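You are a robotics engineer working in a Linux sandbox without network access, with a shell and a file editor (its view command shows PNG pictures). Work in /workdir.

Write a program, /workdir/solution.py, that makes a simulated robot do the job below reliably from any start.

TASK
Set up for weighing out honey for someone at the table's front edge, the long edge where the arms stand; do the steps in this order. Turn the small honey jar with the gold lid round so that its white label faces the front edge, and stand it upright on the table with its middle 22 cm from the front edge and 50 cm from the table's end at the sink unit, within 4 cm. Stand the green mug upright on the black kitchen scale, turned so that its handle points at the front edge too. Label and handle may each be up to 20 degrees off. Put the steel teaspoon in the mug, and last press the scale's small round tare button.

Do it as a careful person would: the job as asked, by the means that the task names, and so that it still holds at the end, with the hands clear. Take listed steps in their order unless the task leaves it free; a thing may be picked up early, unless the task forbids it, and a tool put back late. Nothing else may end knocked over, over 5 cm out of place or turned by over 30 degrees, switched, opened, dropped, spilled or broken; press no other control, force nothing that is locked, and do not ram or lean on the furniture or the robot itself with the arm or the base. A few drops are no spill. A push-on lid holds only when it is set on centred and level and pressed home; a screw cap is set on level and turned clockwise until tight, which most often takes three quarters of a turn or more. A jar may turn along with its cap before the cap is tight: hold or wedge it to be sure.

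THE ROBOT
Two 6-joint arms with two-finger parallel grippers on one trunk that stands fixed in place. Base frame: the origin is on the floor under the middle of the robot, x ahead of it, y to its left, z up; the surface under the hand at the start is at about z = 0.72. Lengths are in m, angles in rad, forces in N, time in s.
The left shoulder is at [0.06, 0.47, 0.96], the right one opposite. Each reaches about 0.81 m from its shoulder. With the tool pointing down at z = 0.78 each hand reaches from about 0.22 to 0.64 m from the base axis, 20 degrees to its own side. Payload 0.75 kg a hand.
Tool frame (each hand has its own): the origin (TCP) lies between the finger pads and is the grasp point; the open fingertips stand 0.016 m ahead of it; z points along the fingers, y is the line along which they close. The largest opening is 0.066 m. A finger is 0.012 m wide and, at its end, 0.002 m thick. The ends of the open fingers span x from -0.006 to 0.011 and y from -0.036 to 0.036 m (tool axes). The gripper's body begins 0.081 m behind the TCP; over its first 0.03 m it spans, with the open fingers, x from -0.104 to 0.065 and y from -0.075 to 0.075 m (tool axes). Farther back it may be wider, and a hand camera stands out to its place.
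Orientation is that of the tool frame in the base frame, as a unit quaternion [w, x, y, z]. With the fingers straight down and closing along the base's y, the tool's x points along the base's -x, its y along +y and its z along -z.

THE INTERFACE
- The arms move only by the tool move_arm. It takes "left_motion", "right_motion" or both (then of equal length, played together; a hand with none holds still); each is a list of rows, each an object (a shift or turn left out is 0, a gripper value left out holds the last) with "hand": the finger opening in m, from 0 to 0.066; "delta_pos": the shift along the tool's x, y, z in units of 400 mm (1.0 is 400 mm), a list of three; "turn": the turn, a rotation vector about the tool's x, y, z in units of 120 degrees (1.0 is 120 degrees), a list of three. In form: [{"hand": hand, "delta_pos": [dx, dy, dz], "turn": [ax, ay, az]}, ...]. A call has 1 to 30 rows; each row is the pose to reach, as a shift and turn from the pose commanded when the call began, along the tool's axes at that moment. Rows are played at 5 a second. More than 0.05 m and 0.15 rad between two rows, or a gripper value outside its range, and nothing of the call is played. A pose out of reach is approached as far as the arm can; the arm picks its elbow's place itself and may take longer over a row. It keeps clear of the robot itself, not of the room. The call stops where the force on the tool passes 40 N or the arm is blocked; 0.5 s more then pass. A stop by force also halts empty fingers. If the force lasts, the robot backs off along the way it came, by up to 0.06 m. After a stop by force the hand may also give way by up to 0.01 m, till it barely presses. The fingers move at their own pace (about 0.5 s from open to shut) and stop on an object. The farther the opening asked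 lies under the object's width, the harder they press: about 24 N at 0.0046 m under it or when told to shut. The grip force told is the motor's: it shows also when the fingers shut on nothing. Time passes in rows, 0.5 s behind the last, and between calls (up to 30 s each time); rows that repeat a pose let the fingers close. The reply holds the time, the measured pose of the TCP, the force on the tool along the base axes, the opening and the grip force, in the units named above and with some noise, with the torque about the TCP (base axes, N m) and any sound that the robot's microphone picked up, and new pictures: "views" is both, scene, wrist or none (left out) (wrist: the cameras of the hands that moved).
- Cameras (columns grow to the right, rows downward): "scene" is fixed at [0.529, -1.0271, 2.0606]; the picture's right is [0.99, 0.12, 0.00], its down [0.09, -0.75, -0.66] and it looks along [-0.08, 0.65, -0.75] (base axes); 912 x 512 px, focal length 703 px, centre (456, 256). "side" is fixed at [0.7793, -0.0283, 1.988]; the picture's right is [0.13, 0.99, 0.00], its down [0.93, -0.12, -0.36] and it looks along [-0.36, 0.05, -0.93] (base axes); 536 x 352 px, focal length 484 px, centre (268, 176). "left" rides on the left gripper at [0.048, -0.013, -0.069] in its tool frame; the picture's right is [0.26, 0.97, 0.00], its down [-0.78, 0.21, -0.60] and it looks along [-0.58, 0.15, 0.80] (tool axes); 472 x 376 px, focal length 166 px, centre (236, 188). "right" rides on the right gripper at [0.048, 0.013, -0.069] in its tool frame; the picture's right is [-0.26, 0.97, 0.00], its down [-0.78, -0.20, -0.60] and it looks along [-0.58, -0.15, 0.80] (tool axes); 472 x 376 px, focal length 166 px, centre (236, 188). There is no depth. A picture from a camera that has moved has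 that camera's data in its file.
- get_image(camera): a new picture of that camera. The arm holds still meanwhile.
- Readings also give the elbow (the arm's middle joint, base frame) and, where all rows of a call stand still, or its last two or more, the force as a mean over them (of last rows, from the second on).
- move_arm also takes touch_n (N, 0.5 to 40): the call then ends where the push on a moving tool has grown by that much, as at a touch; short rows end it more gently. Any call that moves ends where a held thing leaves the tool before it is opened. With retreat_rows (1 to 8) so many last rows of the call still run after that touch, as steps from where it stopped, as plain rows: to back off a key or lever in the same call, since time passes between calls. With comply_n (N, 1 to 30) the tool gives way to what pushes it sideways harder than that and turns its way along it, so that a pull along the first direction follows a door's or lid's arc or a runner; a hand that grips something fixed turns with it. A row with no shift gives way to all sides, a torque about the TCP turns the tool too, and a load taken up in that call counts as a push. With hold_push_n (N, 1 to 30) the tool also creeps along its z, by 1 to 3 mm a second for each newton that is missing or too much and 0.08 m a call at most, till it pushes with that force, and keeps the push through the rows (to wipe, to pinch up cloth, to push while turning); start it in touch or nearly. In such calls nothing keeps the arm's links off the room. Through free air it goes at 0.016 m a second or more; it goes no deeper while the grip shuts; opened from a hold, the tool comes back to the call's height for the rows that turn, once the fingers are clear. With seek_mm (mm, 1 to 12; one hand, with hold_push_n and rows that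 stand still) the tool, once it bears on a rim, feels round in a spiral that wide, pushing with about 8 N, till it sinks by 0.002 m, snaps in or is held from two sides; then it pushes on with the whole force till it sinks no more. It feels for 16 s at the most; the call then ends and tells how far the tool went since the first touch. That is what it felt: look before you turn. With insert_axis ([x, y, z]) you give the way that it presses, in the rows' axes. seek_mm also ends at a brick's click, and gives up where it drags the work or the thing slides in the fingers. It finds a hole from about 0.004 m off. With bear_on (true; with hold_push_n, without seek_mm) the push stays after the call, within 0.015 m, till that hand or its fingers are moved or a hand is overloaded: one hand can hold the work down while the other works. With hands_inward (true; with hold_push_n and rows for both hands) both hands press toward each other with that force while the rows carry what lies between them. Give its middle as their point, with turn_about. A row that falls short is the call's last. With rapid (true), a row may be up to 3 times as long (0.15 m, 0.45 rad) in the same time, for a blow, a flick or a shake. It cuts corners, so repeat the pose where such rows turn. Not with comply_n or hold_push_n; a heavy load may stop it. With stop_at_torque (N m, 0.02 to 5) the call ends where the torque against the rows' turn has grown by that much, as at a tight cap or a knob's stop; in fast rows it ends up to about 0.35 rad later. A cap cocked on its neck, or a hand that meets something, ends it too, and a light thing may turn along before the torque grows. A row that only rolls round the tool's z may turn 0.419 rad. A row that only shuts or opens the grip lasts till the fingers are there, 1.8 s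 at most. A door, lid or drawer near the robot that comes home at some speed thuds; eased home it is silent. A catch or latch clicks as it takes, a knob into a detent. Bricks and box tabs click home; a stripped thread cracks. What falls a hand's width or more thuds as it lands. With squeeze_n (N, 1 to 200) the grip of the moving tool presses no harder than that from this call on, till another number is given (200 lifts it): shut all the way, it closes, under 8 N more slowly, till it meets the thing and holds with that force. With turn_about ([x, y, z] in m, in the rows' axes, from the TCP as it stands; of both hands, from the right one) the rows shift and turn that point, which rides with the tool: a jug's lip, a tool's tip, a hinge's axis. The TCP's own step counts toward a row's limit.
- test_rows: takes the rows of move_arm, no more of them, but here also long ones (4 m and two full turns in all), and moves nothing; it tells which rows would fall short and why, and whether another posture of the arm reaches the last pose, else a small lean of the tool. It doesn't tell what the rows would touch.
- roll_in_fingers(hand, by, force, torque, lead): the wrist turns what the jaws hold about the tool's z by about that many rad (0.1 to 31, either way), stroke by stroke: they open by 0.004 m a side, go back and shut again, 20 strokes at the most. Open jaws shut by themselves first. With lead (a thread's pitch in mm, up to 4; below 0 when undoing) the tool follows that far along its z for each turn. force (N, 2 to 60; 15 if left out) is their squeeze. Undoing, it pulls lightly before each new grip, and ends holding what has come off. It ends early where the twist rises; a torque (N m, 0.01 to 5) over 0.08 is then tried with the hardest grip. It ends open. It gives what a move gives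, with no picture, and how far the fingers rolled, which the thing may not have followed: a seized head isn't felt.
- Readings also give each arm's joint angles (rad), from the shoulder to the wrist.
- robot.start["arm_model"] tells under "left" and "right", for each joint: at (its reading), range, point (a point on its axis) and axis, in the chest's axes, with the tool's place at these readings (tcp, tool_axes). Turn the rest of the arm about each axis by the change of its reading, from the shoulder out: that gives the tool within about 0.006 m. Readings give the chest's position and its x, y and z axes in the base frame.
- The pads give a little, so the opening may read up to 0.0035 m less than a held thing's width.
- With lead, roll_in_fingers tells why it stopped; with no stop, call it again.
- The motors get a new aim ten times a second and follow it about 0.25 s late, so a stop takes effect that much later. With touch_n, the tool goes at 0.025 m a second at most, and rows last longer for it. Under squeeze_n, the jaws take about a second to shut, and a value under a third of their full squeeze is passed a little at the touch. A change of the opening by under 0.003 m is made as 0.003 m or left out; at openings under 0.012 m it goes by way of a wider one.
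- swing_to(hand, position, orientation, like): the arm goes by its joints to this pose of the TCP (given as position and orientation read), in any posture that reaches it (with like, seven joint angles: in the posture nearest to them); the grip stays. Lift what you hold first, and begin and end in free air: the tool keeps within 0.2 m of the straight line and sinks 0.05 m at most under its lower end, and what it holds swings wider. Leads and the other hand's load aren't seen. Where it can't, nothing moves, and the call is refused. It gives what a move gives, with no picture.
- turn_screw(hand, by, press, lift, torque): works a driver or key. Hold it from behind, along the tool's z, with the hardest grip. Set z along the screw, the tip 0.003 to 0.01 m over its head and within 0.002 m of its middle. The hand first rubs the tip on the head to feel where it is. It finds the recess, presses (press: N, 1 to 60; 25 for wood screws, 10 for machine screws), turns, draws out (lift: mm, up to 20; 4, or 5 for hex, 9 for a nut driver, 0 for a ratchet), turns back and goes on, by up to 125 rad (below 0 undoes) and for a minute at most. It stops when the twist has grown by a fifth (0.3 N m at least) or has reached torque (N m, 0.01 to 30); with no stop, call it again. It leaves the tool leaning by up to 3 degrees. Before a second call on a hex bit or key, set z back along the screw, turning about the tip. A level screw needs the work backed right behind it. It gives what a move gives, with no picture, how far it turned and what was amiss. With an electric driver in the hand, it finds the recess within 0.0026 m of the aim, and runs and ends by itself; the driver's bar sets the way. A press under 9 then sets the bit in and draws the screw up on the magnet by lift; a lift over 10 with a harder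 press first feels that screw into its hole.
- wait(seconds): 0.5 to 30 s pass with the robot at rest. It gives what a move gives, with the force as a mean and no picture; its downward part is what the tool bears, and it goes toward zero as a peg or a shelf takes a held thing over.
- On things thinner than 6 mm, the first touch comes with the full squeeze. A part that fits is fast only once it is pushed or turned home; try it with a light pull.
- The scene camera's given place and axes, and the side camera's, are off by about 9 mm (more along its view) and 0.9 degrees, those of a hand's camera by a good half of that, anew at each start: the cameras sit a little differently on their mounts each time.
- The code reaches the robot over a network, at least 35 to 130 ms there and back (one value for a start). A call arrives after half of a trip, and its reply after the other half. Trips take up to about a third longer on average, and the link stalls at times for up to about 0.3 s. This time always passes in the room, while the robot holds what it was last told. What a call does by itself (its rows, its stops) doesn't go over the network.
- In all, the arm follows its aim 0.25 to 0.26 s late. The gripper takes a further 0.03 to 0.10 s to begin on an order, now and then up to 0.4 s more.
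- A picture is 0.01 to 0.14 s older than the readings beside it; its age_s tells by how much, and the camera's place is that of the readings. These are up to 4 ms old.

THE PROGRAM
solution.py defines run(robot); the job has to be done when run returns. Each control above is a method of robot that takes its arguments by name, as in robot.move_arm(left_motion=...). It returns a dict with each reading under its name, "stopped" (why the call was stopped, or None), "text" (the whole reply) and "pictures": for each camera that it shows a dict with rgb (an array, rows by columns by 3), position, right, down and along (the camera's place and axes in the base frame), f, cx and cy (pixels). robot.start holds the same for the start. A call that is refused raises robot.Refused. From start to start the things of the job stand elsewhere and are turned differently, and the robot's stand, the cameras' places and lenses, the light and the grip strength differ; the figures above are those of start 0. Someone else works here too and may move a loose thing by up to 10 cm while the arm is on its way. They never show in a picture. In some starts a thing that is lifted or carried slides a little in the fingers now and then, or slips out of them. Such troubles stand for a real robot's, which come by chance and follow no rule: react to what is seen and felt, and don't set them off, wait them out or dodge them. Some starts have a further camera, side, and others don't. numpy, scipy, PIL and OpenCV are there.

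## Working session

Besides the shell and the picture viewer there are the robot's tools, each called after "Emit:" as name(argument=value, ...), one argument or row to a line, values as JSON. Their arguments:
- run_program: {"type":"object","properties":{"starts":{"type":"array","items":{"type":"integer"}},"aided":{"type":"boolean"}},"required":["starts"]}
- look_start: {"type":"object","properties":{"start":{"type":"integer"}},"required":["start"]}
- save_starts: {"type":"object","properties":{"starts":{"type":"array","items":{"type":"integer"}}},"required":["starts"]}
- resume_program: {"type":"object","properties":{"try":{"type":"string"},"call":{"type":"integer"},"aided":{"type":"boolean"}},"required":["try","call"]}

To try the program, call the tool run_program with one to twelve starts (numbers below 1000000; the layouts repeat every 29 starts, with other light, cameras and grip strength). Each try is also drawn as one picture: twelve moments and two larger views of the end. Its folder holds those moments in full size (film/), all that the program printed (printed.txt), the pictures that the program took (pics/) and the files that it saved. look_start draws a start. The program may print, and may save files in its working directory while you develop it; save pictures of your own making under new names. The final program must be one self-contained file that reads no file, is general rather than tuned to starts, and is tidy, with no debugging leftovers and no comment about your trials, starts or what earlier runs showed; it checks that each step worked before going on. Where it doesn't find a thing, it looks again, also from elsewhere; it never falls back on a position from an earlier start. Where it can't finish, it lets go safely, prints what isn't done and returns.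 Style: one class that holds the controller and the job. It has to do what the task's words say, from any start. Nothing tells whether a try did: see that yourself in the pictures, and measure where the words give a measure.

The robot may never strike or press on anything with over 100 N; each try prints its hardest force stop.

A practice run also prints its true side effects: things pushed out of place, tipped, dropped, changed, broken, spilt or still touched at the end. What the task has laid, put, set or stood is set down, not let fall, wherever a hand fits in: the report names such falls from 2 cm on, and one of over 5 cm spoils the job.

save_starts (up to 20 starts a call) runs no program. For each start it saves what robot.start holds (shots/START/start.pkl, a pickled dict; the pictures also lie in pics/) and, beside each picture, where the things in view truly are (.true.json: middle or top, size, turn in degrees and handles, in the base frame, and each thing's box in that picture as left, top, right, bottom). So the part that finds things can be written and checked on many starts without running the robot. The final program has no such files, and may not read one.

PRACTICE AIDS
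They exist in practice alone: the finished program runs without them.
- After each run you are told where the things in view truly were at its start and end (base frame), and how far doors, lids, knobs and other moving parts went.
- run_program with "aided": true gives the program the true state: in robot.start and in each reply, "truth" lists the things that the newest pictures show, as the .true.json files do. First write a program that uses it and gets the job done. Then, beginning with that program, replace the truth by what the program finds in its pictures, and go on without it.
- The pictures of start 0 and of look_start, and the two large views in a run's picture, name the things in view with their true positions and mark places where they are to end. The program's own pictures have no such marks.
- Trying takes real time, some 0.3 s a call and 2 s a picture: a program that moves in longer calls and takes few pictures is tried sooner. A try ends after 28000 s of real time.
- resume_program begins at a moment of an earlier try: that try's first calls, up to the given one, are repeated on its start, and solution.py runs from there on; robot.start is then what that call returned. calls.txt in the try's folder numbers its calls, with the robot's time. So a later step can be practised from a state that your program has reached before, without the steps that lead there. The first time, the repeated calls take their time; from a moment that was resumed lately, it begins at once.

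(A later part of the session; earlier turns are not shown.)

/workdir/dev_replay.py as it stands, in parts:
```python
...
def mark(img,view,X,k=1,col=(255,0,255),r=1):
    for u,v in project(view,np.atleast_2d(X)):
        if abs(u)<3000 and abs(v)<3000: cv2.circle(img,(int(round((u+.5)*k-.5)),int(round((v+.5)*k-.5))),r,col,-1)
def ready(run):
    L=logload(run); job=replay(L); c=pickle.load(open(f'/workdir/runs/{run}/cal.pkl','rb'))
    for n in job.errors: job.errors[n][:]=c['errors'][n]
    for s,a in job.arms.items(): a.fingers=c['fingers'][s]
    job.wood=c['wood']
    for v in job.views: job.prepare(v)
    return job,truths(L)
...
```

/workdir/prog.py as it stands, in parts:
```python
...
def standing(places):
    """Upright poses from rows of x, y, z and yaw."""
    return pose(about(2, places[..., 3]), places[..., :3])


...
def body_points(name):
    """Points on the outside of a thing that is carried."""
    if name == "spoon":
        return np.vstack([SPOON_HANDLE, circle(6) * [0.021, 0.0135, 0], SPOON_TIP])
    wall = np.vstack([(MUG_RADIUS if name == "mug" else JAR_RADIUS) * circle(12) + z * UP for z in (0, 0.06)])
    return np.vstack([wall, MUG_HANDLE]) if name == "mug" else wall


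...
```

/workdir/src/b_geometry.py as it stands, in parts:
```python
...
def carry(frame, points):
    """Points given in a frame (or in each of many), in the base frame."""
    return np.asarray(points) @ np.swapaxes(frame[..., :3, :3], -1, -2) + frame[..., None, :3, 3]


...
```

```bash
cd /workdir && cat src/e_plan.py
```

```text
# ---------------------------------------------------------------- room to move, and ways to grip

def prism(middle, top, half=(0, 0), radius=0.0, wall=None):
    """An upright block with rounded corners, or with a wall only, in its thing's axes."""
    return Record(middle=np.array(middle), top=top, half=np.array(half), radius=radius, wall=wall)


SOLIDS = {"table": [prism((0, 0), 0, (3, 3)), prism((0.5, -0.51), 0.185, (0.365, 0.5))],  # with the sink unit
          "robot": [prism((0, 0), 0.84, (0.18, 0.6))],
          "kettle": [prism((0, 0), 0.22, radius=0.09), prism((0.11, 0), 0.225, (0.025, 0), 0.022)],
          "kettle base": [prism((0, 0), 0.025, radius=0.088)],
          "scale": [prism((0, 0), SCALE_TOP, SCALE_HALF[:2] - 0.02, 0.02)],
          "jar": [prism((0, 0), JAR_HEIGHT, radius=JAR_RADIUS)],
          "mug": [prism((0, 0), MUG_HEIGHT, radius=0.0365, wall=0.003), prism((0.058, 0), 0.092, (0.012, 0), 0.008)],
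          "spoon": [prism((0, 0), 0.014, (0.007, 0), 0.014), prism((-0.065, 0), 0.014, (0.047, 0), 0.005)],
          "spoon in mug": [prism((0, 0), 0.145, radius=0.06)]}


def body_points(name):
    """Points on the outside of a thing that is carried."""
    if name == "spoon":
        return np.vstack([SPOON_HANDLE, circle(6) * [0.021, 0.0135, 0], SPOON_TIP])
    wall = np.vstack([(MUG_RADIUS if name == "mug" else JAR_RADIUS) * circle(12) + z * UP for z in (0, 0.06)])
    return np.vstack([wall, MUG_HANDLE]) if name == "mug" else wall


def distance_to(solids, place, points):
    """From points to a thing's solids; below 0 inside."""
    local = (points - place[:3]) @ about(2, place[3])
    distances = []
    for solid in solids:
        beyond = np.abs(local[..., :2] - solid.middle) - solid.half
        aside = length(np.maximum(beyond, 0)) + np.minimum(beyond.max(-1), 0) - solid.radius
        aside = aside if solid.wall is None else np.abs(aside) - solid.wall
        above = local[..., 2] - solid.top
        distances.append(np.hypot(np.maximum(aside, 0), np.maximum(above, 0)) + np.minimum(np.maximum(aside, above), 0))
    return np.min(distances, 0)


def room(places, arm, joints, opening, touching=(), load=None):
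    """The least distance from the arm and its load to the things. The fingers may touch the things named."""
    tool = true_pose(arm, joints)
    _, elbow, wrist = forward(arm, joints)
    corners = np.array([(x, y, z) for z, *box in FINGER_SLICES for x in box[:2] for y in box[2:]])
    fingers = carry(tool, np.vstack(on_fingers(corners, opening)))
    forearm = wrist[..., None, :] + np.linspace(0.2, 1, 5)[:, None] * (elbow - wrist)[..., None, :]
    balls, radii = np.concatenate([carry(tool, BODY[:, :3]), forearm], -2), np.append(BODY[:, 3], [0.04] * 5)
    least = np.full(joints.shape[:-1], np.inf)
    for name, place in places.items():
        if load and name == load.name:
            continue
        least = np.minimum(least, (distance_to(SOLIDS[name], place, balls) - radii).min(-1))
        finger_solids = SOLIDS[name][1:] if name == "table" and name in touching else SOLIDS[name] * (name not in touching)
        if finger_solids:
            least = np.minimum(least, distance_to(finger_solids, place, fingers).min(-1))
        if load:
            held = carry(tool @ np.linalg.inv(load.grip), body_points(load.name))
            least = np.minimum(least, distance_to(SOLIDS[name][name == "table" and load.name == "jar":], place, held).min(-1))
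    return least


def ahead(distance):
    """A step along the fingers."""
    return pose(origin=distance * UP)


def grips(name):
    """Tool poses in a thing's axes (across the lid, astride the mug's wall, on the spoon's handle) and their costs."""
    yaws = np.arange(-180, 180, 15) * DEG
    if name == "jar":
        yaw, tilt = spread(yaws, np.array([-12, 0, 12, 24, 35, 45, 55]) * DEG).T
        return tool_pose(0.091 * UP, yaw, tilt) @ ahead(0.006), 0.5 * np.abs(tilt - 12 * DEG)
    if name == "mug":
        wall, side, tilt = spread(yaws[np.abs(yaws) > 50 * DEG], [-np.pi / 2, np.pi / 2], np.array([-12, 0, 12, 24]) * DEG).T
        return tool_pose(0.0365 * heading(wall) + 0.083 * UP, wall + side, tilt) @ ahead(0.013), 0.8 * np.abs(tilt)
    yaw, tilt = np.array([[180, -28], [180, -15], [180, 0], [0, 28], [0, 15], [0, 0]]).T * DEG
    tips = SPOON_GRIP * X + 0.0052 * np.abs(np.sin(tilt))[:, None] * UP
    return tool_pose(tips, yaw, tilt), np.array([0, 0.1, 0.2, 0.3, 0.35, 0.4])


def spoon_in_mug(mug):
    """Poses of the spoon with its tip on the mug's floor, leaning in any direction, and their costs."""
    yaw, lean = spread(np.arange(-180, 180, 15) * DEG, np.array([18, 8, -12]) * DEG).T
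    axes = about(2, yaw) @ about(1, np.pi / 2 - lean)
    tips = mug[:3] + 0.045 * np.tan(lean)[:, None] * heading(yaw) + MUG_FLOOR * UP
    return pose(axes, tips - axes @ SPOON_TIP), 0.5 * np.abs(lean - 18 * DEG)


def bent(arm, joints, shoulder, elbow=0.0):
    """The joints with shoulder and elbow bent down by these angles, and the tool turned as before."""
    tool, _, wrist = forward(arm, joints)
    return inverse(arm, shifted(tool, forward(arm, joints + [0, shoulder, elbow, 0, 0, 0])[2] - wrist))


def in_stairs(arm, path):
    """The path after its first point, with shoulder and elbow taking turns where the arm is stretched.

    If they slid against each other there, their friction would read as a collision.
    """
    corners = []
    for before, after in zip(path, path[1:]):
        step = (after - before)[1:3]
        if step.min() < -0.001 and step.max() > 0.001 and after[2] < 0.87 + 0.5 * arm.load:
            parts = int(-(step * [0.57, 0.3]).min() / 0.012) + 1
            rise = np.minimum(step / parts, 0) - 0.003
            for low, high in zip(np.linspace(before, after, parts + 1), np.linspace(before, after, parts + 1)[1:]):
                corners += [bent(arm, low, *rise)] * 2 + [high] * 2
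        else:
            corners.append(after)
    return np.array(corners)


def joint_path(corners, pace=0.085):
    """Straight from corner to corner in the joints."""
    legs = [a + eased(int(length((b - a) * [2.5, 2.5, 1.5, 1, 1, 1]) / pace) + 2)[:, None] * (b - a)
            for a, b in zip(corners, corners[1:]) if length(b - a) > 1e-3]
    return np.vstack(legs + [corners[-1]])


def straight(start, end, step=0.012):
    """Tool poses on the straight way between two."""
    turn = rotation_vector(np.linalg.inv(start) @ end)
    share = eased(int(max(length(end[:3, 3] - start[:3, 3]) / step, length(turn) / 0.06)) + 1)[:, None]
    return pose(start[:3, :3] @ Rotation.from_rotvec(share * turn).as_matrix(),
                start[:3, 3] + share * (end[:3, 3] - start[:3, 3]))


def upright_way(start, end, bulge):
    """Poses of a thing that is carried from one place to another in a curve, and turned on the way."""
    share = eased(int(max((length((end - start)[:3]) + abs(bulge)) / 0.016, abs(end[3] - start[3]) / 0.085)) + 2)[:, None]
    aside = bulge * np.append(heading(bearing(end - start) + np.pi / 2), 0)
    return standing(start + share * (end - start) + np.sin(np.pi * share) * aside)


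def playable(arm, path, least=0.0):
    return slack(arm, path).min() > least and np.abs(np.diff(path, axis=0)).max(initial=0) < 0.3
```

```bash
cd /workdir && sed -n 1,330p src/f_control.py
```

```text
class Trouble(Exception):
    """A step did not go as planned."""


class HoneySetup:
    """The controller of both arms and the job."""

    def __init__(self, robot):
        self.robot, self.reading = robot, robot.start
        self.arms = {side: make_arm(robot.start, side) for side in HANDS}
        self.errors = {name: self.arms[name].error if name in HANDS else np.zeros(6)
                       for name in robot.start["pictures"]}
        self.wood = {}
        self.places = {"robot": np.zeros(4)}

    # ------------------------------------------------------------ moving an arm

    def read_pose(self, arm):
        w, x, y, z = self.reading[arm.side + "_orientation"]
        return pose(Rotation.from_quat([x, y, z, w]).as_matrix(), self.reading[arm.side + "_position"])

    def joints(self, arm):
        return inverse(arm, self.read_pose(arm))

    def tool(self, arm):
        return true_pose(arm, self.joints(arm))

    def width(self, arm):
        return self.reading[arm.side + "_grip_width"]

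    def at_rest(self, arm):
        """The command in the middle of the friction, under which the arm neither creeps nor presses."""
        return self.joints(arm) + friction(arm, self.joints(arm), 0)

    def anchor(self, arm):
        """Rows are steps from the last command, so that has to be known: set it outright, in free air."""
        arm.command = self.at_rest(arm)
        target = forward(arm, arm.command)[0]
        x, y, z, w = Rotation.from_matrix(target[:3, :3]).as_quat()
        self.reading = self.robot.swing_to(hand=arm.side, position=target[:3, 3].tolist(), orientation=[w, x, y, z],
                                           like=self.reading[arm.side + "_joint angles"])
        arm.adrift = False

    def send(self, arm, commands):
        """Play joint commands as rows, split where they lie too far apart."""
        steps = [arm.command]
        for command in commands:
            step = np.linalg.inv(forward(arm, steps[-1])[0]) @ forward(arm, command)[0]
            parts = int(max(length(step[:3, 3]) / 0.044, length(rotation_vector(step)) / 0.135)) + 1
            steps += list(np.linspace(steps[-1], command, parts + 1)[1:])
        for chunk in np.array_split(np.array(steps[1:]), (len(steps) - 2) // 22 + 1):
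            moves = np.linalg.inv(forward(arm, arm.command)[0]) @ forward(arm, chunk)[0]
            rows = [{"hand": arm.opening, "delta_pos": (move[:3, 3] / 0.4).tolist(),
                     "turn": (rotation_vector(move) / (120 * DEG)).tolist()} for move in moves]
            self.reading = self.robot.move_arm(**{arm.side + "_motion": rows})
            arm.command = chunk[-1]
            if self.reading["stopped"]:
                arm.command, arm.adrift = self.joints(arm), True
                raise Trouble(self.reading["stopped"])

    def follow(self, arm, path, in_air=True):
        """Go along a path of joint readings, each joint's command leading by its friction, and learn that lead."""
        lead, commands = np.zeros(6), []
        if in_air:
            path = in_stairs(arm, np.vstack([self.joints(arm), path]))
        for joints, step in zip(path, np.diff(np.vstack([self.joints(arm), path]), axis=0)):
            lead = np.clip(lead + step / 0.0015, -1, 1)
            commands.append(joints + friction(arm, joints, lead))
        self.send(arm, commands)
        short, most = np.clip(path[-1] - self.joints(arm), -0.012, 0.012), 0.015 + 0.04 * arm.load
        arm.trim = np.clip(arm.trim + 0.6 * short * [lead == -1, lead == 1], -most, most)

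    def line(self, arm, target, step=0.012, tolerance=None):
        """Move the tool straight to a pose; with a tolerance, go on till it is that near."""
        path = joints_for(arm, straight(self.tool(arm), target, step))
        if not playable(arm, path, min(slack(arm, self.joints(arm)), 0) - 0.03):
            raise Trouble("out of reach")
        self.follow(arm, path)
        for _ in range(4 if tolerance else 0):
            if length(self.miss(arm, target)) > tolerance:
                self.follow(arm, path[-1:])

    def miss(self, arm, target):
        """Where the fingertips are, in the axes of the pose that they should have."""
        return carry(np.linalg.inv(target) @ self.tool(arm), [TIP])[0] - TIP

    def lower(self, arm, depth, press):
        """Go down in small steps till the hand trails by `press` more than in free air. True if it did."""
        start = self.tool(arm)
        path = joints_for(arm, shifted(start, -np.arange(0, depth + press, 0.002)[:, None] * UP))
        lead = friction(arm, path[0], np.clip((path[-1] - path[0]) / 0.008, -1, 1))
        trails = []
        for count, joints in enumerate(path):
            self.send(arm, [joints + lead])
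            trails.append(self.tool(arm)[2, 3] - start[2, 3] + 0.002 * count)
            if trails[-1] - np.clip(min(trails[2:], default=0), 0, 0.003) > press:
                return True
        return False

    def relax(self, arm):
        self.send(arm, [self.at_rest(arm)])

    def set_opening(self, arm, opening):
        """Move the fingers, with the arm bearing on nothing."""
        if arm.adrift:
            self.anchor(arm)
        self.send(arm, [self.joints(arm) + friction(arm, self.joints(arm), -0.4 * np.array([0, 1, 1, 0, 0, 0]))] * 2)
        arm.opening = opening
        self.send(arm, [arm.command] * 5)

    def travel(self, arm, goal, load=None):
        """Go to these joint readings, as high up as it takes to stay clear of everything."""
        for other in self.arms.values():
            if other is not arm and length(self.joints(other) - self.home(other)) > 0.2 and length(goal - self.home(arm)) > 0:
                self.travel(other, self.home(other))
        if arm.adrift:
            self.anchor(arm)
        here = self.joints(arm)
        opening = max(arm.opening, self.width(arm))
        wanted = min(0.03, room(self.places, arm, np.array([here, goal]), opening, load=load).min() - 0.003)
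        best, most = None, -np.inf
        for first, second in sorted(product(np.arange(0, 0.61, 0.15), repeat=2), key=sum):
            path = joint_path([here, bent(arm, here, -first), bent(arm, goal, -second), goal])
            least = room(self.places, arm, path, opening, load=load).min()
            if slack(arm, path).min() > min(0, slack(arm, here) - 0.01) and least > most:
                best, most = path, least
            if most >= wanted:
                break
        if most < min(wanted, 0.01):
            raise Trouble("no free way")
        self.follow(arm, best)

    def home(self, arm):
        return joints_for(arm, tool_pose(np.array([0.26, 0.45 * arm.sign, 1.07]), -0.3 * arm.sign, 0.0))

    def park(self):
        for arm in self.arms.values():
            if length(self.joints(arm) - self.home(arm)) > 0.2:
                self.travel(arm, self.home(arm))

    # ------------------------------------------------------------ looking

    def snap(self, name):
        """A new picture as a view."""
        arm = self.arms.get(name)
        if arm:
            self.relax(arm)
        picture = self.robot.get_image(camera=name)["pictures"][name]
        axes = Rotation.from_matrix(np.transpose([picture["right"], picture["down"], picture["along"]])).as_matrix()
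        view = Record(name=name, arm=arm, rgb=np.float32(picture["rgb"]), f=picture["f"],
                      centre=np.array([picture["cx"], picture["cy"]]) - 0.5, mount=pose(axes, picture["position"]))
        if arm:
            view.joints, view.opening = self.joints(arm), self.width(arm)
            view.mount = np.linalg.inv(self.read_pose(arm)) @ view.mount
        self.prepare(view)
        return view

    def prepare(self, view):
        view.pose = camera_pose(view, self.errors[view.name])
        view.clear = clear_of_fingers(view)
        if view.name in self.wood:
            add_colours(view, self.wood[view.name])

    def survey(self, stations):
        """Views of the whole table, from both hands and from the fixed cameras."""
        views = []
        for arm in self.arms.values():
            for x, y, z, yaw, tilt in stations:
                self.travel(arm, joints_for(arm, tool_pose(np.array([x, y * arm.sign, z]), yaw * arm.sign, tilt)))
                views.append(self.snap(arm.side))
        self.park()
        return views + [self.snap(name) for name in self.errors if name not in HANDS]

    def calibrate(self, views):
        """Find the errors of arms and cameras. True if both hands are well tied in."""
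        by_camera = {name: [view for view in views if view.name == name] for name in self.errors}
        outlines = {}
        for side, arm in self.arms.items():
            outlines[side] = find_fingers(by_camera[side])
            arm.error[12:] = least_squares(
                lambda shift: finger_misfit(by_camera[side][0], outlines[side], np.append(arm.error[:12], shift)),
                np.zeros(3), loss="soft_l1", x_scale=0.001).x
        for step, search, only_wood in ((0.004, 22, False), (0.004, 8, False), (0.0015, 12, True), (0.0015, 4, True)):
            for name, own in by_camera.items():
                for view in own:
                    self.prepare(view)
                self.wood[name] = wood_colour(own)
                for view in own:
                    add_colours(view, self.wood[name])
            matches = adjust_cameras(views, self.errors, outlines, step, search, only_wood)
        for side, arm in self.arms.items():
            arm.fingers = least_squares(lambda shift: finger_misfit(by_camera[side][0], outlines[side], arm.error, shift),
                                        np.zeros(3), loss="soft_l1", x_scale=0.001).x
        for view in views:
            self.prepare(view)
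        return all(matches[side] > 300 and len(outlines[side][0]) > 40 for side in HANDS)

    def floor(self, places):
        """The height of what a thing at each place would stand on."""
        if "scale" not in self.places:
            return TABLE
        points = np.column_stack([places[:, :2], np.full(len(places), TABLE + 0.001)])
        return TABLE + SCALE_TOP * (distance_to(SOLIDS["scale"], self.places["scale"], points) < 0)

    def spot(self, name, views, near=None, span=0.13):
        """A thing's place if the views show it well, near a place or anywhere; else None."""
        if near is None:
            near, span = ((0.25, -0.4), (0.1, 0.3)) if name == "table" else ((0.52, 0.05), (0.28, 0.62))
        found = locate(views, name, near[:2], np.broadcast_to(span, 2), self.floor if name in HANDLING else lambda _: TABLE)
        return found if found.score > CONVINCING[name] else None

    def look_around(self, point, count, slant=0.0):
        """Yield close views of a point, each from another side, with the tool tilted by about slant."""
        yaw, tilt, distance = spread(np.arange(-180, 180, 15) * DEG, np.arange(-10, 41, 10) * DEG, [0.13, 0.18]).T
        tools = tool_pose(point, yaw, tilt) @ ahead(-distance[:, None])
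        merits = -2 * np.abs(tilt - slant) - 3 * distance
        for _ in range(count):
            options = []
            for arm in self.arms.values():
                joints = joints_for(arm, tools)
                free = (slack(arm, joints) > 0.08) & (room(self.places, arm, joints, OPEN) > 0.035)
                merit = np.where(free, merits - 0.12 * length(joints - self.joints(arm)), -np.inf)
                merit -= 0.5 * (length(self.joints(arm) - self.home(arm)) < 0.2)
                options.append((merit.max(), merit.argmax(), arm, joints))
            merit, best, arm, joints = max(options, key=lambda option: option[0])
            if merit == -np.inf:
                return
            arm.opening = OPEN
            self.travel(arm, joints[best])
            yield self.snap(arm.side)
            merits = merits - np.maximum(np.cos(1.6 * np.minimum(np.abs(wrap(yaw - yaw[best])), 1)), 0)

    def find(self, name):
        """Measure a thing's place anew: from nearby, or else by a survey of the table."""
        for _ in range(3):
            views, expected = [], self.places[name]
            for view in self.look_around(expected[:3] + 0.06 * UP * (name != "spoon"), 4, 28 * DEG * (name == "jar")):
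                views.append(view)
                found = self.spot(name, views, expected) if len(views) > 1 else None
                if found and found.seen > 0.5 and found.doubt < 12 * DEG:
                    self.places[name] = found.place
                    return views
            self.note(self.survey(SURVEY))
        raise Trouble(f"the {name} is not to be seen")

    def note(self, views):
        """Note the places of all things that a survey shows."""
        for name in SHAPES:
            found = self.spot(name, views) if name != "panel" else None
            if found:
                self.places[name] = found.place

    def find_all(self):
        views = self.survey(SURVEY)
        if not self.calibrate(views):
            raise Trouble("no calibration")
        self.note(views)

    # ------------------------------------------------------------ planning a move

    def goals(self, name):
        """Poses in which a thing may end, and their costs."""
        if name == "spoon":
            return spoon_in_mug(self.places["mug"])
        offsets = spread(*[np.arange(-2, 3) * (0.011 if name == "jar" else 0.008)] * 2, [0], [0])
        offsets = offsets[length(offsets) < 0.026]
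        return standing(self.goal(name) + offsets), 25 * length(offsets)

    def goal(self, name):
        table = self.places["table"]
        middle = carry(standing(table), [JAR_GOAL]) if name == "jar" else carry(standing(self.places["scale"]), [PAN])
        return np.append(middle[0], table[3] + np.pi)

    def free_around(self, name, frames):
        """How near a thing at these poses would be to the others."""
        points = carry(frames, body_points(name)) + 0.001 * UP
        return np.min([distance_to(SOLIDS[other], place, points).min(-1) for other, place in self.places.items()
                       if other not in (name, "table")], 0)

    def merits(self, arm, name, frames, lift=0.04):
        """For each pose of a thing and each grip: up to 1 with room and reach to spare, and -inf if it can't be done."""
        tools = frames[:, None] @ grips(name)[0]
        joints = joints_for(arm, np.stack([tools, tools @ ahead(-HANDLING[name].back), shifted(tools, lift * UP)]))
        reach = np.where(np.abs(joints - joints[0]).max((0, -1)) < 1, slack(arm, joints).min(0), 0)
        space = np.zeros_like(reach)
        touching = (name, "table", "scale")
        space[reach > 0.03] = room({**self.places, name: self.places[name] - 9 * np.eye(4)[2]}, arm, joints[:2, reach > 0.03],
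                                   HANDLING[name].opening, touching).min(0)
        merit = (np.minimum(reach / 0.3, 1) + np.minimum(space / 0.03, 1)) / 2 - 1.2 * np.maximum(1.1 - joints[0, ..., 2], 0)
        return np.where((reach > 0.03) & (space > 0.008), merit, -np.inf)

    def carry_way(self, arm, name, grip, start, end):
        """The lowest free way on which a thing gets from a place to a pose upright; or None.

        What is too heavy for the shoulder so far out is slid along the table.
        """
        turn, handling = wrap(bearing(end[:3, 0]) - start[3]), HANDLING[name]
        lifts = (LIFT, 0.035, 0.0) if name == "jar" and start[2] == end[2, 3] else (LIFT, 0.035)
        for lift, bulge, turn in product(lifts, (0, 0.04, -0.04, 0.08, -0.08), (turn, turn - 2 * np.pi * np.sign(turn))):
            height = max(start[2], end[2, 3]) + lift
            frames = upright_way(np.array([*start[:2], height, start[3]]), np.array([*end[:2, 3], height, start[3] + turn]), bulge)
            path = joints_for(arm, frames @ grip)
            if (playable(arm, path) and (lift == 0 or can_lift(arm, path, handling.mass)) and room(
                    self.places, arm, path, handling.opening, load=Record(name=name, grip=grip)).min() > 0.012):
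                return Record(path=path, slides=lift == 0)
        return None

    def plan(self, name):
        """The best next move of a thing: to its goal, or else to a free place from which the goal can be reached."""
        tools, grip_costs = grips(name)
        goals, goal_costs = self.goals(name)
        if name == "jar":
            goal_costs = goal_costs + np.where(self.free_around(name, goals) > 0.008, 0, np.inf)
        start = standing(self.places[name][None])
        taking = {side: self.merits(arm, name, start)[0] - grip_costs for side, arm in self.arms.items()}
        ending = {side: self.merits(arm, name, goals, INSERT if name == "spoon" else 0.04) - goal_costs[:, None]
                  for side, arm in self.arms.items()}
        direct = {side: taking[side] + ending[side] for side in HANDS}
        move = self.best_move(name, goals, direct, name == "spoon")
        if move and move.merit > 0.9:
            return move
        corner = standing(self.places["table"])
        spots = carry(corner, spread(np.arange(0.1, 0.33, 0.055), np.arange(0.11, 0.8, 0.06), [0]))
        spots = np.vstack([spots, self.places[name][:3]] + ([self.goal(name)[:3]] if name == "jar" else []))
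        stages = standing(np.array([np.append(spot, yaw) for spot in spots for yaw in np.arange(-180, 180, 30) * DEG]))
        stages = stages[self.free_around(name, stages) > 0.03]
        there = {side: self.merits(arm, name, stages) for side, arm in self.arms.items()}
        onward = np.max([(there[side] - grip_costs + ending[side].max(0)).max(1) for side in HANDS], 0)
```

```bash
cd /workdir && sed -n 331,800p src/f_control.py; cat devrun.py; cat build.sh tr.sh; cat dev_replay.py
```

```text
        detour = length(stages[:, :3, 3] - start[0, :3, 3]) + length(stages[:, :3, 3] - goals[0, :3, 3])
        staged = self.best_move(name, stages, {side: (taking[side] + there[side] + (onward - detour)[:, None]) / 2 - 0.3
                                               for side in HANDS}, False)
        moves = [each for each in (move, staged) if each]
        if not moves:
            raise Trouble(f"no way to move the {name}")
        return max(moves, key=lambda each: each.merit)

    def best_move(self, name, ends, merits, into_mug):
        merits = np.array([merits[side] for side in HANDS])
        tools = grips(name)[0]
        for index in np.argsort(-merits, axis=None)[:150]:
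            side, end, grip = np.unravel_index(index, merits.shape)
            arm = self.arms[HANDS[side]]
            if merits.flat[index] > -np.inf and (
                    into_mug or self.carry_way(arm, name, tools[grip], self.places[name], ends[end])):
                return Record(name=name, arm=arm, grip=tools[grip], end=ends[end], merit=merits.flat[index], into_mug=into_mug)
        return None

    # ------------------------------------------------------------ making a move

    def take(self, move):
        """Look at the thing from just before the grip, reach for it and shut the fingers on it."""
        name, arm, handling = move.name, move.arm, HANDLING[move.name]
        place = self.places[name]
        arm.opening = OPEN
        self.travel(arm, joints_for(arm, standing(place) @ move.grip @ ahead(-handling.back)))
        found = self.spot(name, [self.snap(arm.side)], place, 0.03)
        if not found or length((found.place - place)[:2]) > 0.012:
            raise Trouble(f"the {name} is not where it was")
        place[:2] = found.place[:2]
        if name == "spoon":
            place[3] = found.place[3]
        target = standing(place) @ move.grip
        arm.opening = handling.opening
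        self.line(arm, target @ ahead(-0.022), 0.008, 0.0015)
        if name == "spoon":
            self.line(arm, shifted(target, 0.008 * UP), 0.005, 0.002)
            self.lower(arm, 0.012, 0.002)
        else:
            self.line(arm, target, 0.005, 0.002)
        if length(self.miss(arm, target)) > 0.006:
            raise Trouble(f"the fingers don't get to the {name}")
        self.set_opening(arm, 0.0)
        self.check_grip(move)
        arm.load = handling.mass

    def holds(self, move):
        least, most = HANDLING[move.name].widths
        return move.arm.opening == 0 and least <= self.width(move.arm) <= most

    def check_grip(self, move):
        if not self.holds(move):
            raise Trouble(f"the {move.name} is not in the grip")

    def set_down(self, move, end):
        """Carry the thing low and upright, and lower it till it stands."""
        name, arm = move.name, move.arm
        held = self.tool(arm) @ np.linalg.inv(move.grip)
        way = self.carry_way(arm, name, move.grip, np.array([*held[:2, 3], self.places[name][2], bearing(held[:3, 0])]), end)
        if not way:
            raise Trouble("no free way")
        if way.slides:
            arm.load *= 0.2
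            self.follow(arm, way.path, False)
        else:
            self.line(arm, true_pose(arm, way.path[0]), 0.007, 0.005)
            self.check_grip(move)
            self.follow(arm, way.path)
            self.check_grip(move)
            self.line(arm, shifted(end, 0.014 * UP) @ move.grip, 0.006, 0.004)
        self.places[name] = np.append(end[:3, 3], bearing(end[:3, 0]))
        self.lower(arm, 0.02, 0.002 if name == "spoon" else 0.004)

    def insert(self, move):
        """Bring the spoon over the mug, bowl down, and lower it till its tip is on the floor."""
        arm = move.arm
        self.line(arm, shifted(self.tool(arm), 0.035 * UP), 0.007)
        self.check_grip(move)
        self.snap(arm.side)
        self.travel(arm, joints_for(arm, shifted(move.end, INSERT * UP) @ move.grip), move)
        self.check_grip(move)
        self.snap(arm.side)
        self.line(arm, shifted(move.end, 0.03 * UP) @ move.grip, 0.008, 0.003)
        self.line(arm, move.end @ move.grip, 0.005, 0.003)
        self.snap(arm.side)
        del self.places["spoon"]
        self.places["spoon in mug"] = self.places["mug"]

    def give_back(self, move):
        """After a trouble, set down what is still in the grip: where it came from, or else right here."""
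        arm = move.arm
        if arm.adrift:
            self.anchor(arm)
        if self.holds(move):
            try:
                self.set_down(move, standing(self.places[move.name]))
            except Trouble:
                self.anchor(arm)
                self.lower(arm, 0.2, 0.004)

    def let_go(self, move):
        arm, handling = move.arm, HANDLING[move.name]
        arm.load, arm.trim = 0.0, np.zeros((2, 6))
        self.set_opening(arm, handling.opening)
        self.line(arm, self.tool(arm) @ ahead(-handling.back), 0.007)

    def in_place(self, name):
        if name == "spoon":
            return "spoon in mug" in self.places
        off = self.places[name] - self.goal(name)
        return length(off[:3]) < 0.03 and abs(wrap(off[3])) < 9 * DEG

    def make(self, move):
        """Make a move, or as much of it as works, and end with the hand free."""
        try:
            self.take(move)
            if move.into_mug:
                self.insert(move)
            else:
                self.set_down(move, move.end)
        except Trouble as trouble:
            print(f"Trying again: {trouble}")
            self.give_back(move)
        self.let_go(move)

    def put(self, name):
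        for _ in range(6):
            if self.in_place(name):
                return
            self.make(self.plan(name))
            if name in self.places:
                self.find(name)
            else:
                list(self.look_around(self.places["mug"][:3] + 0.09 * UP, 3))
        raise Trouble(f"the {name} does not get to its place")

    def press_tare(self):
        button = carry(standing(self.places["scale"]), [BUTTON])[0]
        yaw, tilt = spread(np.arange(-180, 180, 15) * DEG, np.array([-20, -10, 0, 10, 20, 30]) * DEG).T
        tools = tool_pose(button, yaw, tilt)
        options = []
        for arm in self.arms.values():
            joints = joints_for(arm, np.stack([tools, shifted(tools, 0.05 * UP)]))
            space = np.minimum(room(self.places, arm, joints[0], 0, ("scale", "table")), room(self.places, arm, joints[1], OPEN))
            merit = np.minimum(slack(arm, joints).min(0) / 0.3, 1) + np.minimum(space / 0.03, 1) * 2 - np.abs(tilt)
            merit[slack(arm, joints).min(0) < 0.03] = -np.inf
            options.append((merit.max(), merit.argmax(), arm))
        _, best, arm = max(options, key=lambda option: option[0])
        arm.opening = OPEN
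        self.travel(arm, joints_for(arm, shifted(tools[best], 0.05 * UP)))
        view = self.snap(arm.side)
        found = self.spot("panel", [view], self.places["scale"], 0.012)
        if found:
            button = carry(standing(found.place), [BUTTON])[0]
        target = tool_pose(button, yaw[best], tilt[best])
        self.set_opening(arm, 0.0)
        self.line(arm, shifted(target, 0.025 * UP), 0.008, 0.0015)
        self.line(arm, shifted(target, 0.01 * UP), 0.005, 0.0015)
        self.lower(arm, 0.016, 0.006)
        self.line(arm, shifted(target, 0.05 * UP), 0.008)
        self.set_opening(arm, OPEN)
        self.snap(arm.side)

    def do(self):
        self.find_all()
        for name in ("jar", "mug", "spoon"):
            self.put(name)
        self.press_tare()
        self.park()


import pickle, traceback
def run(robot):
    np.set_printoptions(precision=1,suppress=True,linewidth=170)
    job=HoneySetup(robot); log=[]; lag=[]; out=[]; stack=[]
    def say(*a): out.append('%6.1f %s'%(job.reading['time'],'  '*len(stack))+' '.join(str(x) for x in a))
    class Spy:
        start=robot.start; Refused=robot.Refused; n=0
        def move_arm(s,**k):
            s.n+=1; r=robot.move_arm(**k)
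            if r['stopped']: say('STOP',r['stopped'])
            for line in r['text'].split('\n'):
                if 'sound' in line or 'heard' in line: say('SOUND',line)
            return r
        def swing_to(s,**k): s.n+=1; return robot.swing_to(**k)
        def wait(s,**k): s.n+=1; return robot.wait(**k)
        def get_image(s,camera):
            s.n+=1; r=robot.get_image(camera=camera); rd={k:v for k,v in job.reading.items() if k!='pictures'}
            if 'truth' in r: rd['truth']=r['truth']
            rd['stack']=list(stack); rd['places']={k:v.copy() for k,v in job.places.items()}
            log.append((camera,rd,r['pictures'][camera])); say('pic',len(log)-1,camera); return r
    job.robot=Spy()
    def show(x):
        if isinstance(x,Record):
            if hasattr(x,'side'): return x.side
            if hasattr(x,'grip'):
                g=x.grip; return '<%s %s tilt %.0f yaw %.0f end %s merit %.2f>'%(x.name,x.arm.side,np.degrees(np.arcsin(g[2,0]*-1)),np.degrees(bearing(-g[:3,0])),np.append(x.end[:3,3]*1e3,bearing(x.end[:3,0])/DEG),x.merit)
            if hasattr(x,'score'): return '%s score %.2f seen %.2f doubt %.0f'%(x.place*[1e3,1e3,1e3,1/DEG],x.score,x.seen,getattr(x,'doubt',0)/DEG)
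            return ''
        if isinstance(x,(str,bool,float,np.bool_)) or x is None: return str(x)
        return ''
    def wrapm(name):
        f=getattr(job,name)
        def g(*a,**k):
            head=name+' '+' '.join(show(x) for x in a); deep=name not in ('spot','line','lower','set_opening','plan','calibrate','travel')
            if deep: say(head,'call',job.robot.n); stack.append(head)
            n0=job.robot.n
            try: r=f(*a,**k)
            except Trouble as e: say('TROUBLE in',name,e); raise
            finally:
                if deep: stack.pop()
            if name=='line': say(head,'miss',job.miss(a[0],a[1])*1e3,'calls',job.robot.n-n0,'w %.1f'%(job.width(a[0])*1e3))
            elif name=='lower': say(head,r,'tips',carry(job.tool(a[0]),[TIP])[0]*1e3,'F',job.reading[a[0].side+'_force'],'calls',job.robot.n-n0)
            elif name=='set_opening': say(head,'w %.1f'%(job.width(a[0])*1e3),'f',job.reading[a[0].side+'_finger_force'])
            elif name=='travel': say(head,'calls',job.robot.n-n0,'w %.1f'%(job.width(a[0])*1e3))
            elif not deep or r is not None and name!='survey': say(head,'->',show(r))
            return r
        setattr(job,name,g)
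    for n in 'spot line lower set_opening plan calibrate travel find take set_down insert let_go put press_tare survey see_spoon_in_mug shows_zero in_hand recover give_back make note'.split():
        if hasattr(job,n): wrapm(n)
    f=job.follow
    def follow(arm,path,*a):
        j0=job.joints(arm); f(arm,path,*a); lag.append((arm.side,j0,path,arm.command.copy(),job.joints(arm),list(stack)))
    job.follow=follow
    try: job.do()
    except Exception: out.append(traceback.format_exc()); print(traceback.format_exc()[-300:])
    finally:
        pickle.dump(dict(start=robot.start,log=log,lag=lag),open('log.pkl','wb'))
        pickle.dump(dict(errors=job.errors,fingers={s:a.fingers for s,a in job.arms.items()},wood=job.wood),open('cal.pkl','wb'))
        open('trace.txt','w').write('\n'.join(out)+'\n')
#!/bin/bash
cd /workdir; cat src/*.py > prog.py; cat prog.py "$@" > solution.py; python3 -m py_compile solution.py
#!/bin/bash
cut -c1-${W:-150} /workdir/runs/$1/trace.txt | grep -v -E ' pic | travel |spot (table|kettle)' | sed -E 's/<([a-z]+ [a-z]+)[^>]*> call/\1 call/; s/ the force on the tool passed.*/ F40/; s/  +/ /g'
import pickle, numpy as np, cv2, time, importlib, glob, os
import prog
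from prog import *
from dev_common import grid
def logload(run): return pickle.load(open(f'/workdir/runs/{run}/log.pkl','rb'))
def truths(L):
    d={}
    for t in L['start'].get('truth',[]): d[t['name']]=t
    for c,r,p in L['log']:
        for t in r.get('truth',[]): d.setdefault(t['name'],t)
    return d
def replay(L,upto=None):
    class R:
        start=L['start']
        def get_image(s,camera): return {'pictures':{camera:s.pic}}
    rb=R(); job=HoneySetup(rb); job.relax=lambda arm:None; job.views=[]
    for c,r,p in L['log'][:upto]:
        rb.pic=p; job.reading=r; job.views.append(job.snap(c)); job.views[-1].info=r
    return job
def mark(img,view,X,k=1,col=(255,0,255),r=1):
    for u,v in project(view,np.atleast_2d(X)):
        if abs(u)<3000 and abs(v)<3000: cv2.circle(img,(int(round((u+.5)*k-.5)),int(round((v+.5)*k-.5))),r,col,-1)
def ready(run):
    L=logload(run); job=replay(L); c=pickle.load(open(f'/workdir/runs/{run}/cal.pkl','rb'))
    for n in job.errors: job.errors[n][:]=c['errors'][n]
    for s,a in job.arms.items(): a.fingers=c['fingers'][s]
    job.wood=c['wood']
    for v in job.views: job.prepare(v)
    return job,truths(L)
RUNS=sorted(os.path.basename(os.path.dirname(p)) for p in glob.glob('/workdir/runs/00[67]_*/cal.pkl'))
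np.set_printoptions(precision=3,suppress=True,linewidth=160)
from dev_common import mugc
def true_places(T):
    d={}
    t=T['pale worktable top']['top']; d['table']=[t[0]-.373,t[1]-.731,TABLE,0]
    c=np.array(T['kitchen scale']['centre']); d['scale']=d['panel']=[c[0],c[1],TABLE,np.radians(T['kitchen scale']['yaw']+90)]
    d['kettle']=[t[0]+.031,t[1]+.199,TABLE,-145*DEG]; d['kettle base']=[t[0]+.102,t[1]-.14,TABLE,0]
    j=T['honey jar']; d['jar']=[*j['centre'][:2],j['centre'][2]-.048,np.radians(j['yaw']-90)]
    d['mug']=[*mugc(T)[:2],T['mug']['centre'][2]-.047,np.radians(T['mug']['yaw'])]
    s=T['teaspoon']; a=np.radians(s['yaw']); d['spoon']=[*(np.array(s['centre'])+.048*heading(a))[:2],s['centre'][2]-.007,a]
    return {k:np.array(v,float) for k,v in d.items()}
```

```bash
cd /workdir && ./tr.sh 013_start3 | sed -n '/put spoon/,$p' | head -70; echo ------; ./tr.sh 013_start8 | sed -n '/put spoon/,$p' | head -60
```

```text
 278.2 put spoon call 137
 278.2 plan spoon -> <spoon left tilt -15 yaw 180 end [ 478.6 -100.6 768.5 105. ] merit 1.54>
 278.2 make spoon left call 137
 278.2 take spoon left call 137
 315.2 spot spoon 0.03 -> [ 520.7 257. 720. -134.7] score 0.70 seen 0.26 doubt 0
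 315.2 TROUBLE in line out of reach
 315.2 TROUBLE in take out of reach
 315.2 give_back spoon left call 147
 315.2 let_go spoon left call 147
 318.0 set_opening left 0.035 w 35.0 f 0.0
 320.2 line left 0.007 miss [-1.9 -0.6 2.5] calls 1 w 35.0
 320.2 find spoon call 150
 330.7 spot spoon -> [523.9 250.9 720. -6.8] score 0.81 seen 2.00 doubt 0
 330.7 find spoon -> 
 330.7 plan spoon -> <spoon left tilt -15 yaw 180 end [ 478.6 -100.6 768.5 105. ] merit 1.53>
 330.7 make spoon left call 156
 330.7 take spoon left call 156
 337.7 spot spoon 0.03 -> [ 521.1 256.6 720. -136.7] score 0.73 seen 0.28 doubt 0
 337.7 TROUBLE in line out of reach
 337.7 TROUBLE in take out of reach
 337.7 give_back spoon left call 160
 337.7 let_go spoon left call 160
 340.5 set_opening left 0.035 w 35.0 f 0.0
 342.7 line left 0.007 miss [-1.5 -0.3 2.4] calls 1 w 35.0
 342.7 find spoon call 163
 353.2 spot spoon -> [525. 251. 720. -6.5] score 0.80 seen 2.00 doubt 0
 353.2 find spoon -> 
 353.2 plan spoon -> <spoon left tilt -15 yaw 180 end [ 478.6 -100.6 768.5 105. ] merit 1.54>
 353.2 make spoon left call 169
 353.2 take spoon left call 169
 360.4 spot spoon 0.03 -> [523.6 254.2 720. 170. ] score 0.76 seen 0.32 doubt 0
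 360.4 TROUBLE in line out of reach
 360.4 TROUBLE in take out of reach
 360.4 give_back spoon left call 173
 360.4 let_go spoon left call 173
 363.2 set_opening left 0.035 w 35.0 f 0.2
 365.4 line left 0.007 miss [-1.7 -0.4 2. ] calls 1 w 35.0
 365.4 find spoon call 176
 375.9 spot spoon -> [524.7 251. 720. -6.6] score 0.81 seen 2.00 doubt 0
 375.9 find spoon -> 
 375.9 plan spoon -> <spoon left tilt -15 yaw 180 end [ 478.6 -100.6 768.5 105. ] merit 1.54>
 375.9 make spoon left call 182
 375.9 take spoon left call 182
 383.2 spot spoon 0.03 -> [522.8 251.9 720. 168.2] score 0.74 seen 0.32 doubt 0
 383.2 TROUBLE in line out of reach
 383.2 TROUBLE in take out of reach
 383.2 give_back spoon left call 186
 383.2 let_go spoon left call 186
 386.0 set_opening left 0.035 w 35.0 f 0.3
 388.2 line left 0.007 miss [-1.7 -0.3 2.6] calls 1 w 35.0
 388.2 find spoon call 189
 398.6 spot spoon -> [524.5 251.2 720. -6.4] score 0.81 seen 2.00 doubt 0
 398.6 find spoon -> 
 398.6 plan spoon -> <spoon left tilt -15 yaw 180 end [ 478.6 -100.6 768.5 105. ] merit 1.54>
 398.6 make spoon left call 195
 398.6 take spoon left call 195
 405.9 spot spoon 0.03 -> [522.8 252.1 720. 168.6] score 0.75 seen 0.32 doubt 0
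 405.9 TROUBLE in line out of reach
 405.9 TROUBLE in take out of reach
 405.9 give_back spoon left call 199
 405.9 let_go spoon left call 199
 408.7 set_opening left 0.035 w 35.0 f 0.1
 410.9 line left 0.007 miss [-1.9 0.1 2.7] calls 1 w 35.0
 410.9 find spoon call 202
 421.4 spot spoon -> [524.7 251. 720. -6.4] score 0.81 seen 2.00 doubt 0
 421.4 find spoon -> 
 421.4 plan spoon -> <spoon left tilt -15 yaw 180 end [ 478.6 -100.6 768.5 105. ] merit 1.54>
 421.4 make spoon left call 208
 421.4 take spoon left call 208
 428.7 spot spoon 0.03 -> [523.6 254.4 720. 171.9] score 0.75 seen 0.29 doubt 0
------
 290.7 put spoon call 148
 290.7 plan spoon -> <spoon left tilt -28 yaw 180 end [422.8 -45.9 768.5 165. ] merit 1.75>
 290.7 make spoon left call 148
 290.7 take spoon left call 148
 314.8 spot spoon 0.03 -> [264.6 311.7 720. 168.3] score 0.68 seen 0.79 doubt 0
 316.4 line left 0.008 0.0015 miss [ 0.1 -0.4 -0.2] calls 1 w 35.0
 317.8 line left 0.005 0.002 miss [ 0.8 -0.2 0.1] calls 1 w 35.0
 323.1 lower left 0.012 0.002 True tips [347.6 294.5 722.1] F [-15.2, 7.4, 16.6] calls 7
 325.8 set_opening left 0.0 w 7.3 f 24.0
 325.8 insert spoon left call 166
 327.5 line left 0.007 miss [-1.9 0.4 -0.8] calls 1 w 7.3
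 328.3 STOP stopped in row 16 (left hand): the held thing left the tool; the commanded pose is now the measured one
 332.6 TROUBLE in insert stopped in row 16 (left hand): the held thing left the tool; the commanded pose is now the measured one
 332.6 give_back spoon left call 170
 333.3 let_go spoon left call 171
 336.5 set_opening left 0.035 w 35.0 f 0.1
 338.7 line left 0.007 miss [ 1.2 -1.6 0.6] calls 1 w 35.0
 338.7 find spoon call 174
 350.3 spot spoon -> [181. 192.8 720. 68.5] score 0.54 seen 0.32 doubt 0
 354.8 spot spoon -> [186.9 331.8 720. 12. ] score 0.31 seen 1.46 doubt 0
 354.8 find spoon -> 
 354.8 TROUBLE in plan no way to move the spoon
 354.8 TROUBLE in put no way to move the spoon
Traceback (most recent call last):
 File "solution.py", line 1271, in run
 try: job.do()
 ~~~~~~^^
 File "solution.py", line 1213, in do
 self.put(name)
 ~~~~~~~~^^^^^^
 File "solution.py", line 1254, in g
 try: r=f(*a,**k)
 ~^^^^^^^^
 File "solution.py", line 1176, in put
 self.make(self.plan(name))
 ~~~~~~~~~^^^^^^
 File "solution.py", line 1254, in g
 try: r=f(*a,**k)
 ~^^^^^^^^
 File "solution.py", line 1051, in plan
 raise Trouble(f"no way to move the {name}")
<run_path>.Trouble: no way to move the spoon
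```

```bash
cd /workdir && ./tr.sh 013_start0 | sed -n '/put spoon/,$p' | head -80; ls runs/013_start0 runs/013_start0/film; ls runs
```

```text
 237.4 put spoon call 120
 237.4 plan spoon -> <spoon left tilt -15 yaw 180 end [413.9 -56.1 768.5 90. ] merit 1.63>
 237.4 make spoon left call 120
 237.4 take spoon left call 120
 265.2 spot spoon 0.03 -> [409.9 323.1 720. 132.4] score 0.36 seen 0.05 doubt 0
 265.2 TROUBLE in take the spoon is not where it was
 265.2 give_back spoon left call 128
 265.2 let_go spoon left call 128
 268.0 set_opening left 0.035 w 34.9 f 0.1
 270.2 line left 0.007 miss [-1.1 0.6 -0. ] calls 1 w 34.9
 270.2 find spoon call 131
 279.4 spot spoon -> [341.9 245.4 720. 46.7] score 0.58 seen 1.21 doubt 0
 279.4 find spoon -> 
 279.4 plan spoon -> <spoon left tilt 0 yaw -0 end [414.5 -50.8 766.1 150. ] merit 1.23>
 279.4 make spoon left call 137
 279.4 take spoon left call 137
 287.1 spot spoon 0.03 -> [344.2 245.2 720. 42.8] score 0.67 seen 1.00 doubt 0
 288.5 line left 0.008 0.0015 miss [ 0.2 -0.2 -0.8] calls 1 w 34.9
 289.7 line left 0.005 0.002 miss [-0.4 -1.4 -0.8] calls 1 w 34.9
 295.1 lower left 0.012 0.002 True tips [282.8 185.7 720.1] F [-5.2, 6.7, 14.2] calls 7
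 297.8 set_opening left 0.0 w 7.2 f 24.6
 297.8 insert spoon left call 152
 299.5 line left 0.007 miss [-0.6 1.7 0.6] calls 1 w 7.2
 321.9 line left 0.008 0.003 miss [-1.6 1.6 -0.5] calls 1 w 7.2
 323.8 line left 0.005 0.003 miss [-1.9 0.4 -0.5] calls 1 w 7.2
 324.6 let_go spoon left call 165
 327.4 set_opening left 0.035 w 35.3 f 0.1
 329.6 line left 0.007 miss [-6.1 0.3 0.7] calls 1 w 35.3
 390.5 press_tare call 187
 418.2 spot panel 0.012 -> [393.7 -52.5 720. -0.9] score 0.87 seen 1.00 doubt 0
 421.2 set_opening right 0.0 w 0.0 f 17.7
 423.5 line right 0.008 0.0015 miss [ 0.5 -0.3 -0.5] calls 2 w 0.0
 424.9 line right 0.005 0.0015 miss [-0.6 0.8 0.2] calls 1 w 0.0
 429.6 SOUND heard: click
 433.4 lower right 0.016 0.006 True tips [ 307.3 -107.6 738.4] F [-6.0, -8.3, 21.9] calls 11
 435.4 line right 0.008 miss [-3.8 1.4 3. ] calls 1 w 0.0
 438.4 set_opening right 0.066 w 65.9 f 0.0
runs/013_start0:
cal.pkl
calls.txt
film
film.png
log.pkl
pics
printed.txt
solution.py
trace.txt

runs/013_start0/film:
00_0s.png
01_23s.png
02_39s.png
03_69s.png
04_90s.png
05_136s.png
06_165s.png
07_207s.png
08_260s.png
09_322s.png
10_381s.png
11_453s.png
003_start0
004_start2
004_start5
005_start0
006_start0
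006_start3
006_start4
006_start6
006_start8
006_start9
007_start11
008_start0
008_start4
009_start0
009_start14
009_start9
010_start0
010_start4
011_start0
012_start0
013_start0
013_start3
013_start8
```

```bash
cd /workdir && for r in 013_start0 013_start3 013_start8; do echo == $r; ./tr.sh $r | grep -E "spot (spoon|mug|jar|scale) ->" | head -4; done; grep -n " pic " runs/013_start3/trace.txt | sed -n 24,40p; grep -n -B3 -A3 "spot spoon 0.03" runs/013_start0/trace.txt | cut -c1-160| head -30; cat runs/013_start0/printed.txt | head -20
```

```text
== 013_start0
 103.2 spot scale -> [394.5 -51.4 720. -0.3] score 0.77 seen 2.66 doubt 0
 103.2 spot jar -> [ 579.2 61.1 720. -142.5] score 0.54 seen 1.66 doubt 4
 103.2 spot mug -> [ 467.5 -242. 720. -17. ] score 0.44 seen 2.69 doubt 3
 103.2 spot spoon -> [390.5 312.6 720. 44.9] score 0.54 seen 3.96 doubt 0
== 013_start3
 104.5 spot scale -> [ 459.1 -102.4 720. -0.5] score 0.79 seen 3.52 doubt 0
 104.5 spot jar -> [580.2 87. 720. 57. ] score 0.50 seen 1.69 doubt 3
 104.5 spot mug -> [ 552. -358.3 720. -141. ] score 0.51 seen 2.37 doubt 5
 104.5 spot spoon -> [523.2 251.3 720. -6.1] score 0.65 seen 4.42 doubt 0
== 013_start8
 101.6 spot scale -> [400.6 -48.1 720. -0.5] score 0.77 seen 3.07 doubt 0
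 101.6 spot jar -> [571.6 24.3 720. 49.5] score 0.53 seen 1.96 doubt 4
 101.6 spot mug -> [ 482. -320.9 720. 112. ] score 0.49 seen 2.72 doubt 4
 101.6 spot spoon -> [268.9 311.3 720. 168.3] score 0.55 seen 3.82 doubt 0
107: 273.6     pic 23 right
109: 278.2     pic 24 right
118: 315.2       pic 25 left
128: 326.1     pic 26 left
130: 330.7     pic 27 left
137: 337.7       pic 28 left
147: 348.6     pic 29 left
149: 353.2     pic 30 left
156: 360.4       pic 31 left
166: 371.3     pic 32 left
168: 375.9     pic 33 left
175: 383.2       pic 34 left
185: 394.1     pic 35 left
187: 398.6     pic 36 left
194: 405.9       pic 37 left
204: 416.8     pic 38 left
206: 421.4     pic 39 left
Trying again: the spoon is not where it was
```

```bash
cd /workdir && cat > t19.py <<'E'
from dev_replay import *
import sys
job,T=ready('013_start3')
ims=[]
for i in (25,28,26):
    v=job.views[i]; im=cv2.resize(np.uint8(v.rgb),None,fx=1.5,fy=1.5)
    pl=v.info['places']['spoon']
    mark(im,v,carry(standing(pl),body_points('spoon')),1.5)
    ims.append(im)
job2,T2=ready('013_start8')
n=len(job2.views); print(n)
for i in (n-5,n-4,n-3):
    v=job2.views[i]; im=cv2.resize(np.uint8(v.rgb),None,fx=1.5,fy=1.5); print(i,v.info['stack'])
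    ims.append(im)
cv2.imwrite('v/a.png',np.vstack([np.hstack(ims[:3]),np.hstack(ims[3:])])[...,::-1])
E
python3 t19.py; grep -n -E " pic |spot spoon" runs/013_start8/trace.txt | tail -12 | cut -c1-150
```

```text
30
25 ['put spoon', 'make <spoon left tilt -28 yaw 180 end [422.8 -45.9 768.5 165. ] merit 1.75>', 'take <spoon left tilt -28 yaw 180 end [422.8 -45.9 768.5 165. ] merit 1.75>']
26 ['put spoon', 'make <spoon left tilt -28 yaw 180 end [422.8 -45.9 768.5 165. ] merit 1.75>', 'insert <spoon left tilt -28 yaw 180 end [422.8 -45.9 768.5 165. ] merit 1.75>']
27 ['put spoon', 'find spoon']
84: 226.4     pic 21 left
93: 244.6       pic 22 right
107: 276.6     pic 23 right
109: 290.7     pic 24 right
118: 314.8       pic 25 left
119: 314.8       spot spoon   0.03 -> [264.6 311.7 720.  168.3] score 0.68 seen 0.79 doubt 0
126: 328.3       pic 26 left
136: 345.9     pic 27 left
138: 350.3     pic 28 left
139: 350.3     spot spoon   -> [181.  192.8 720.   68.5] score 0.54 seen 0.32 doubt 0
141: 354.8     pic 29 left
142: 354.8     spot spoon   -> [186.9 331.8 720.   12. ] score 0.31 seen 1.46 doubt 0
```

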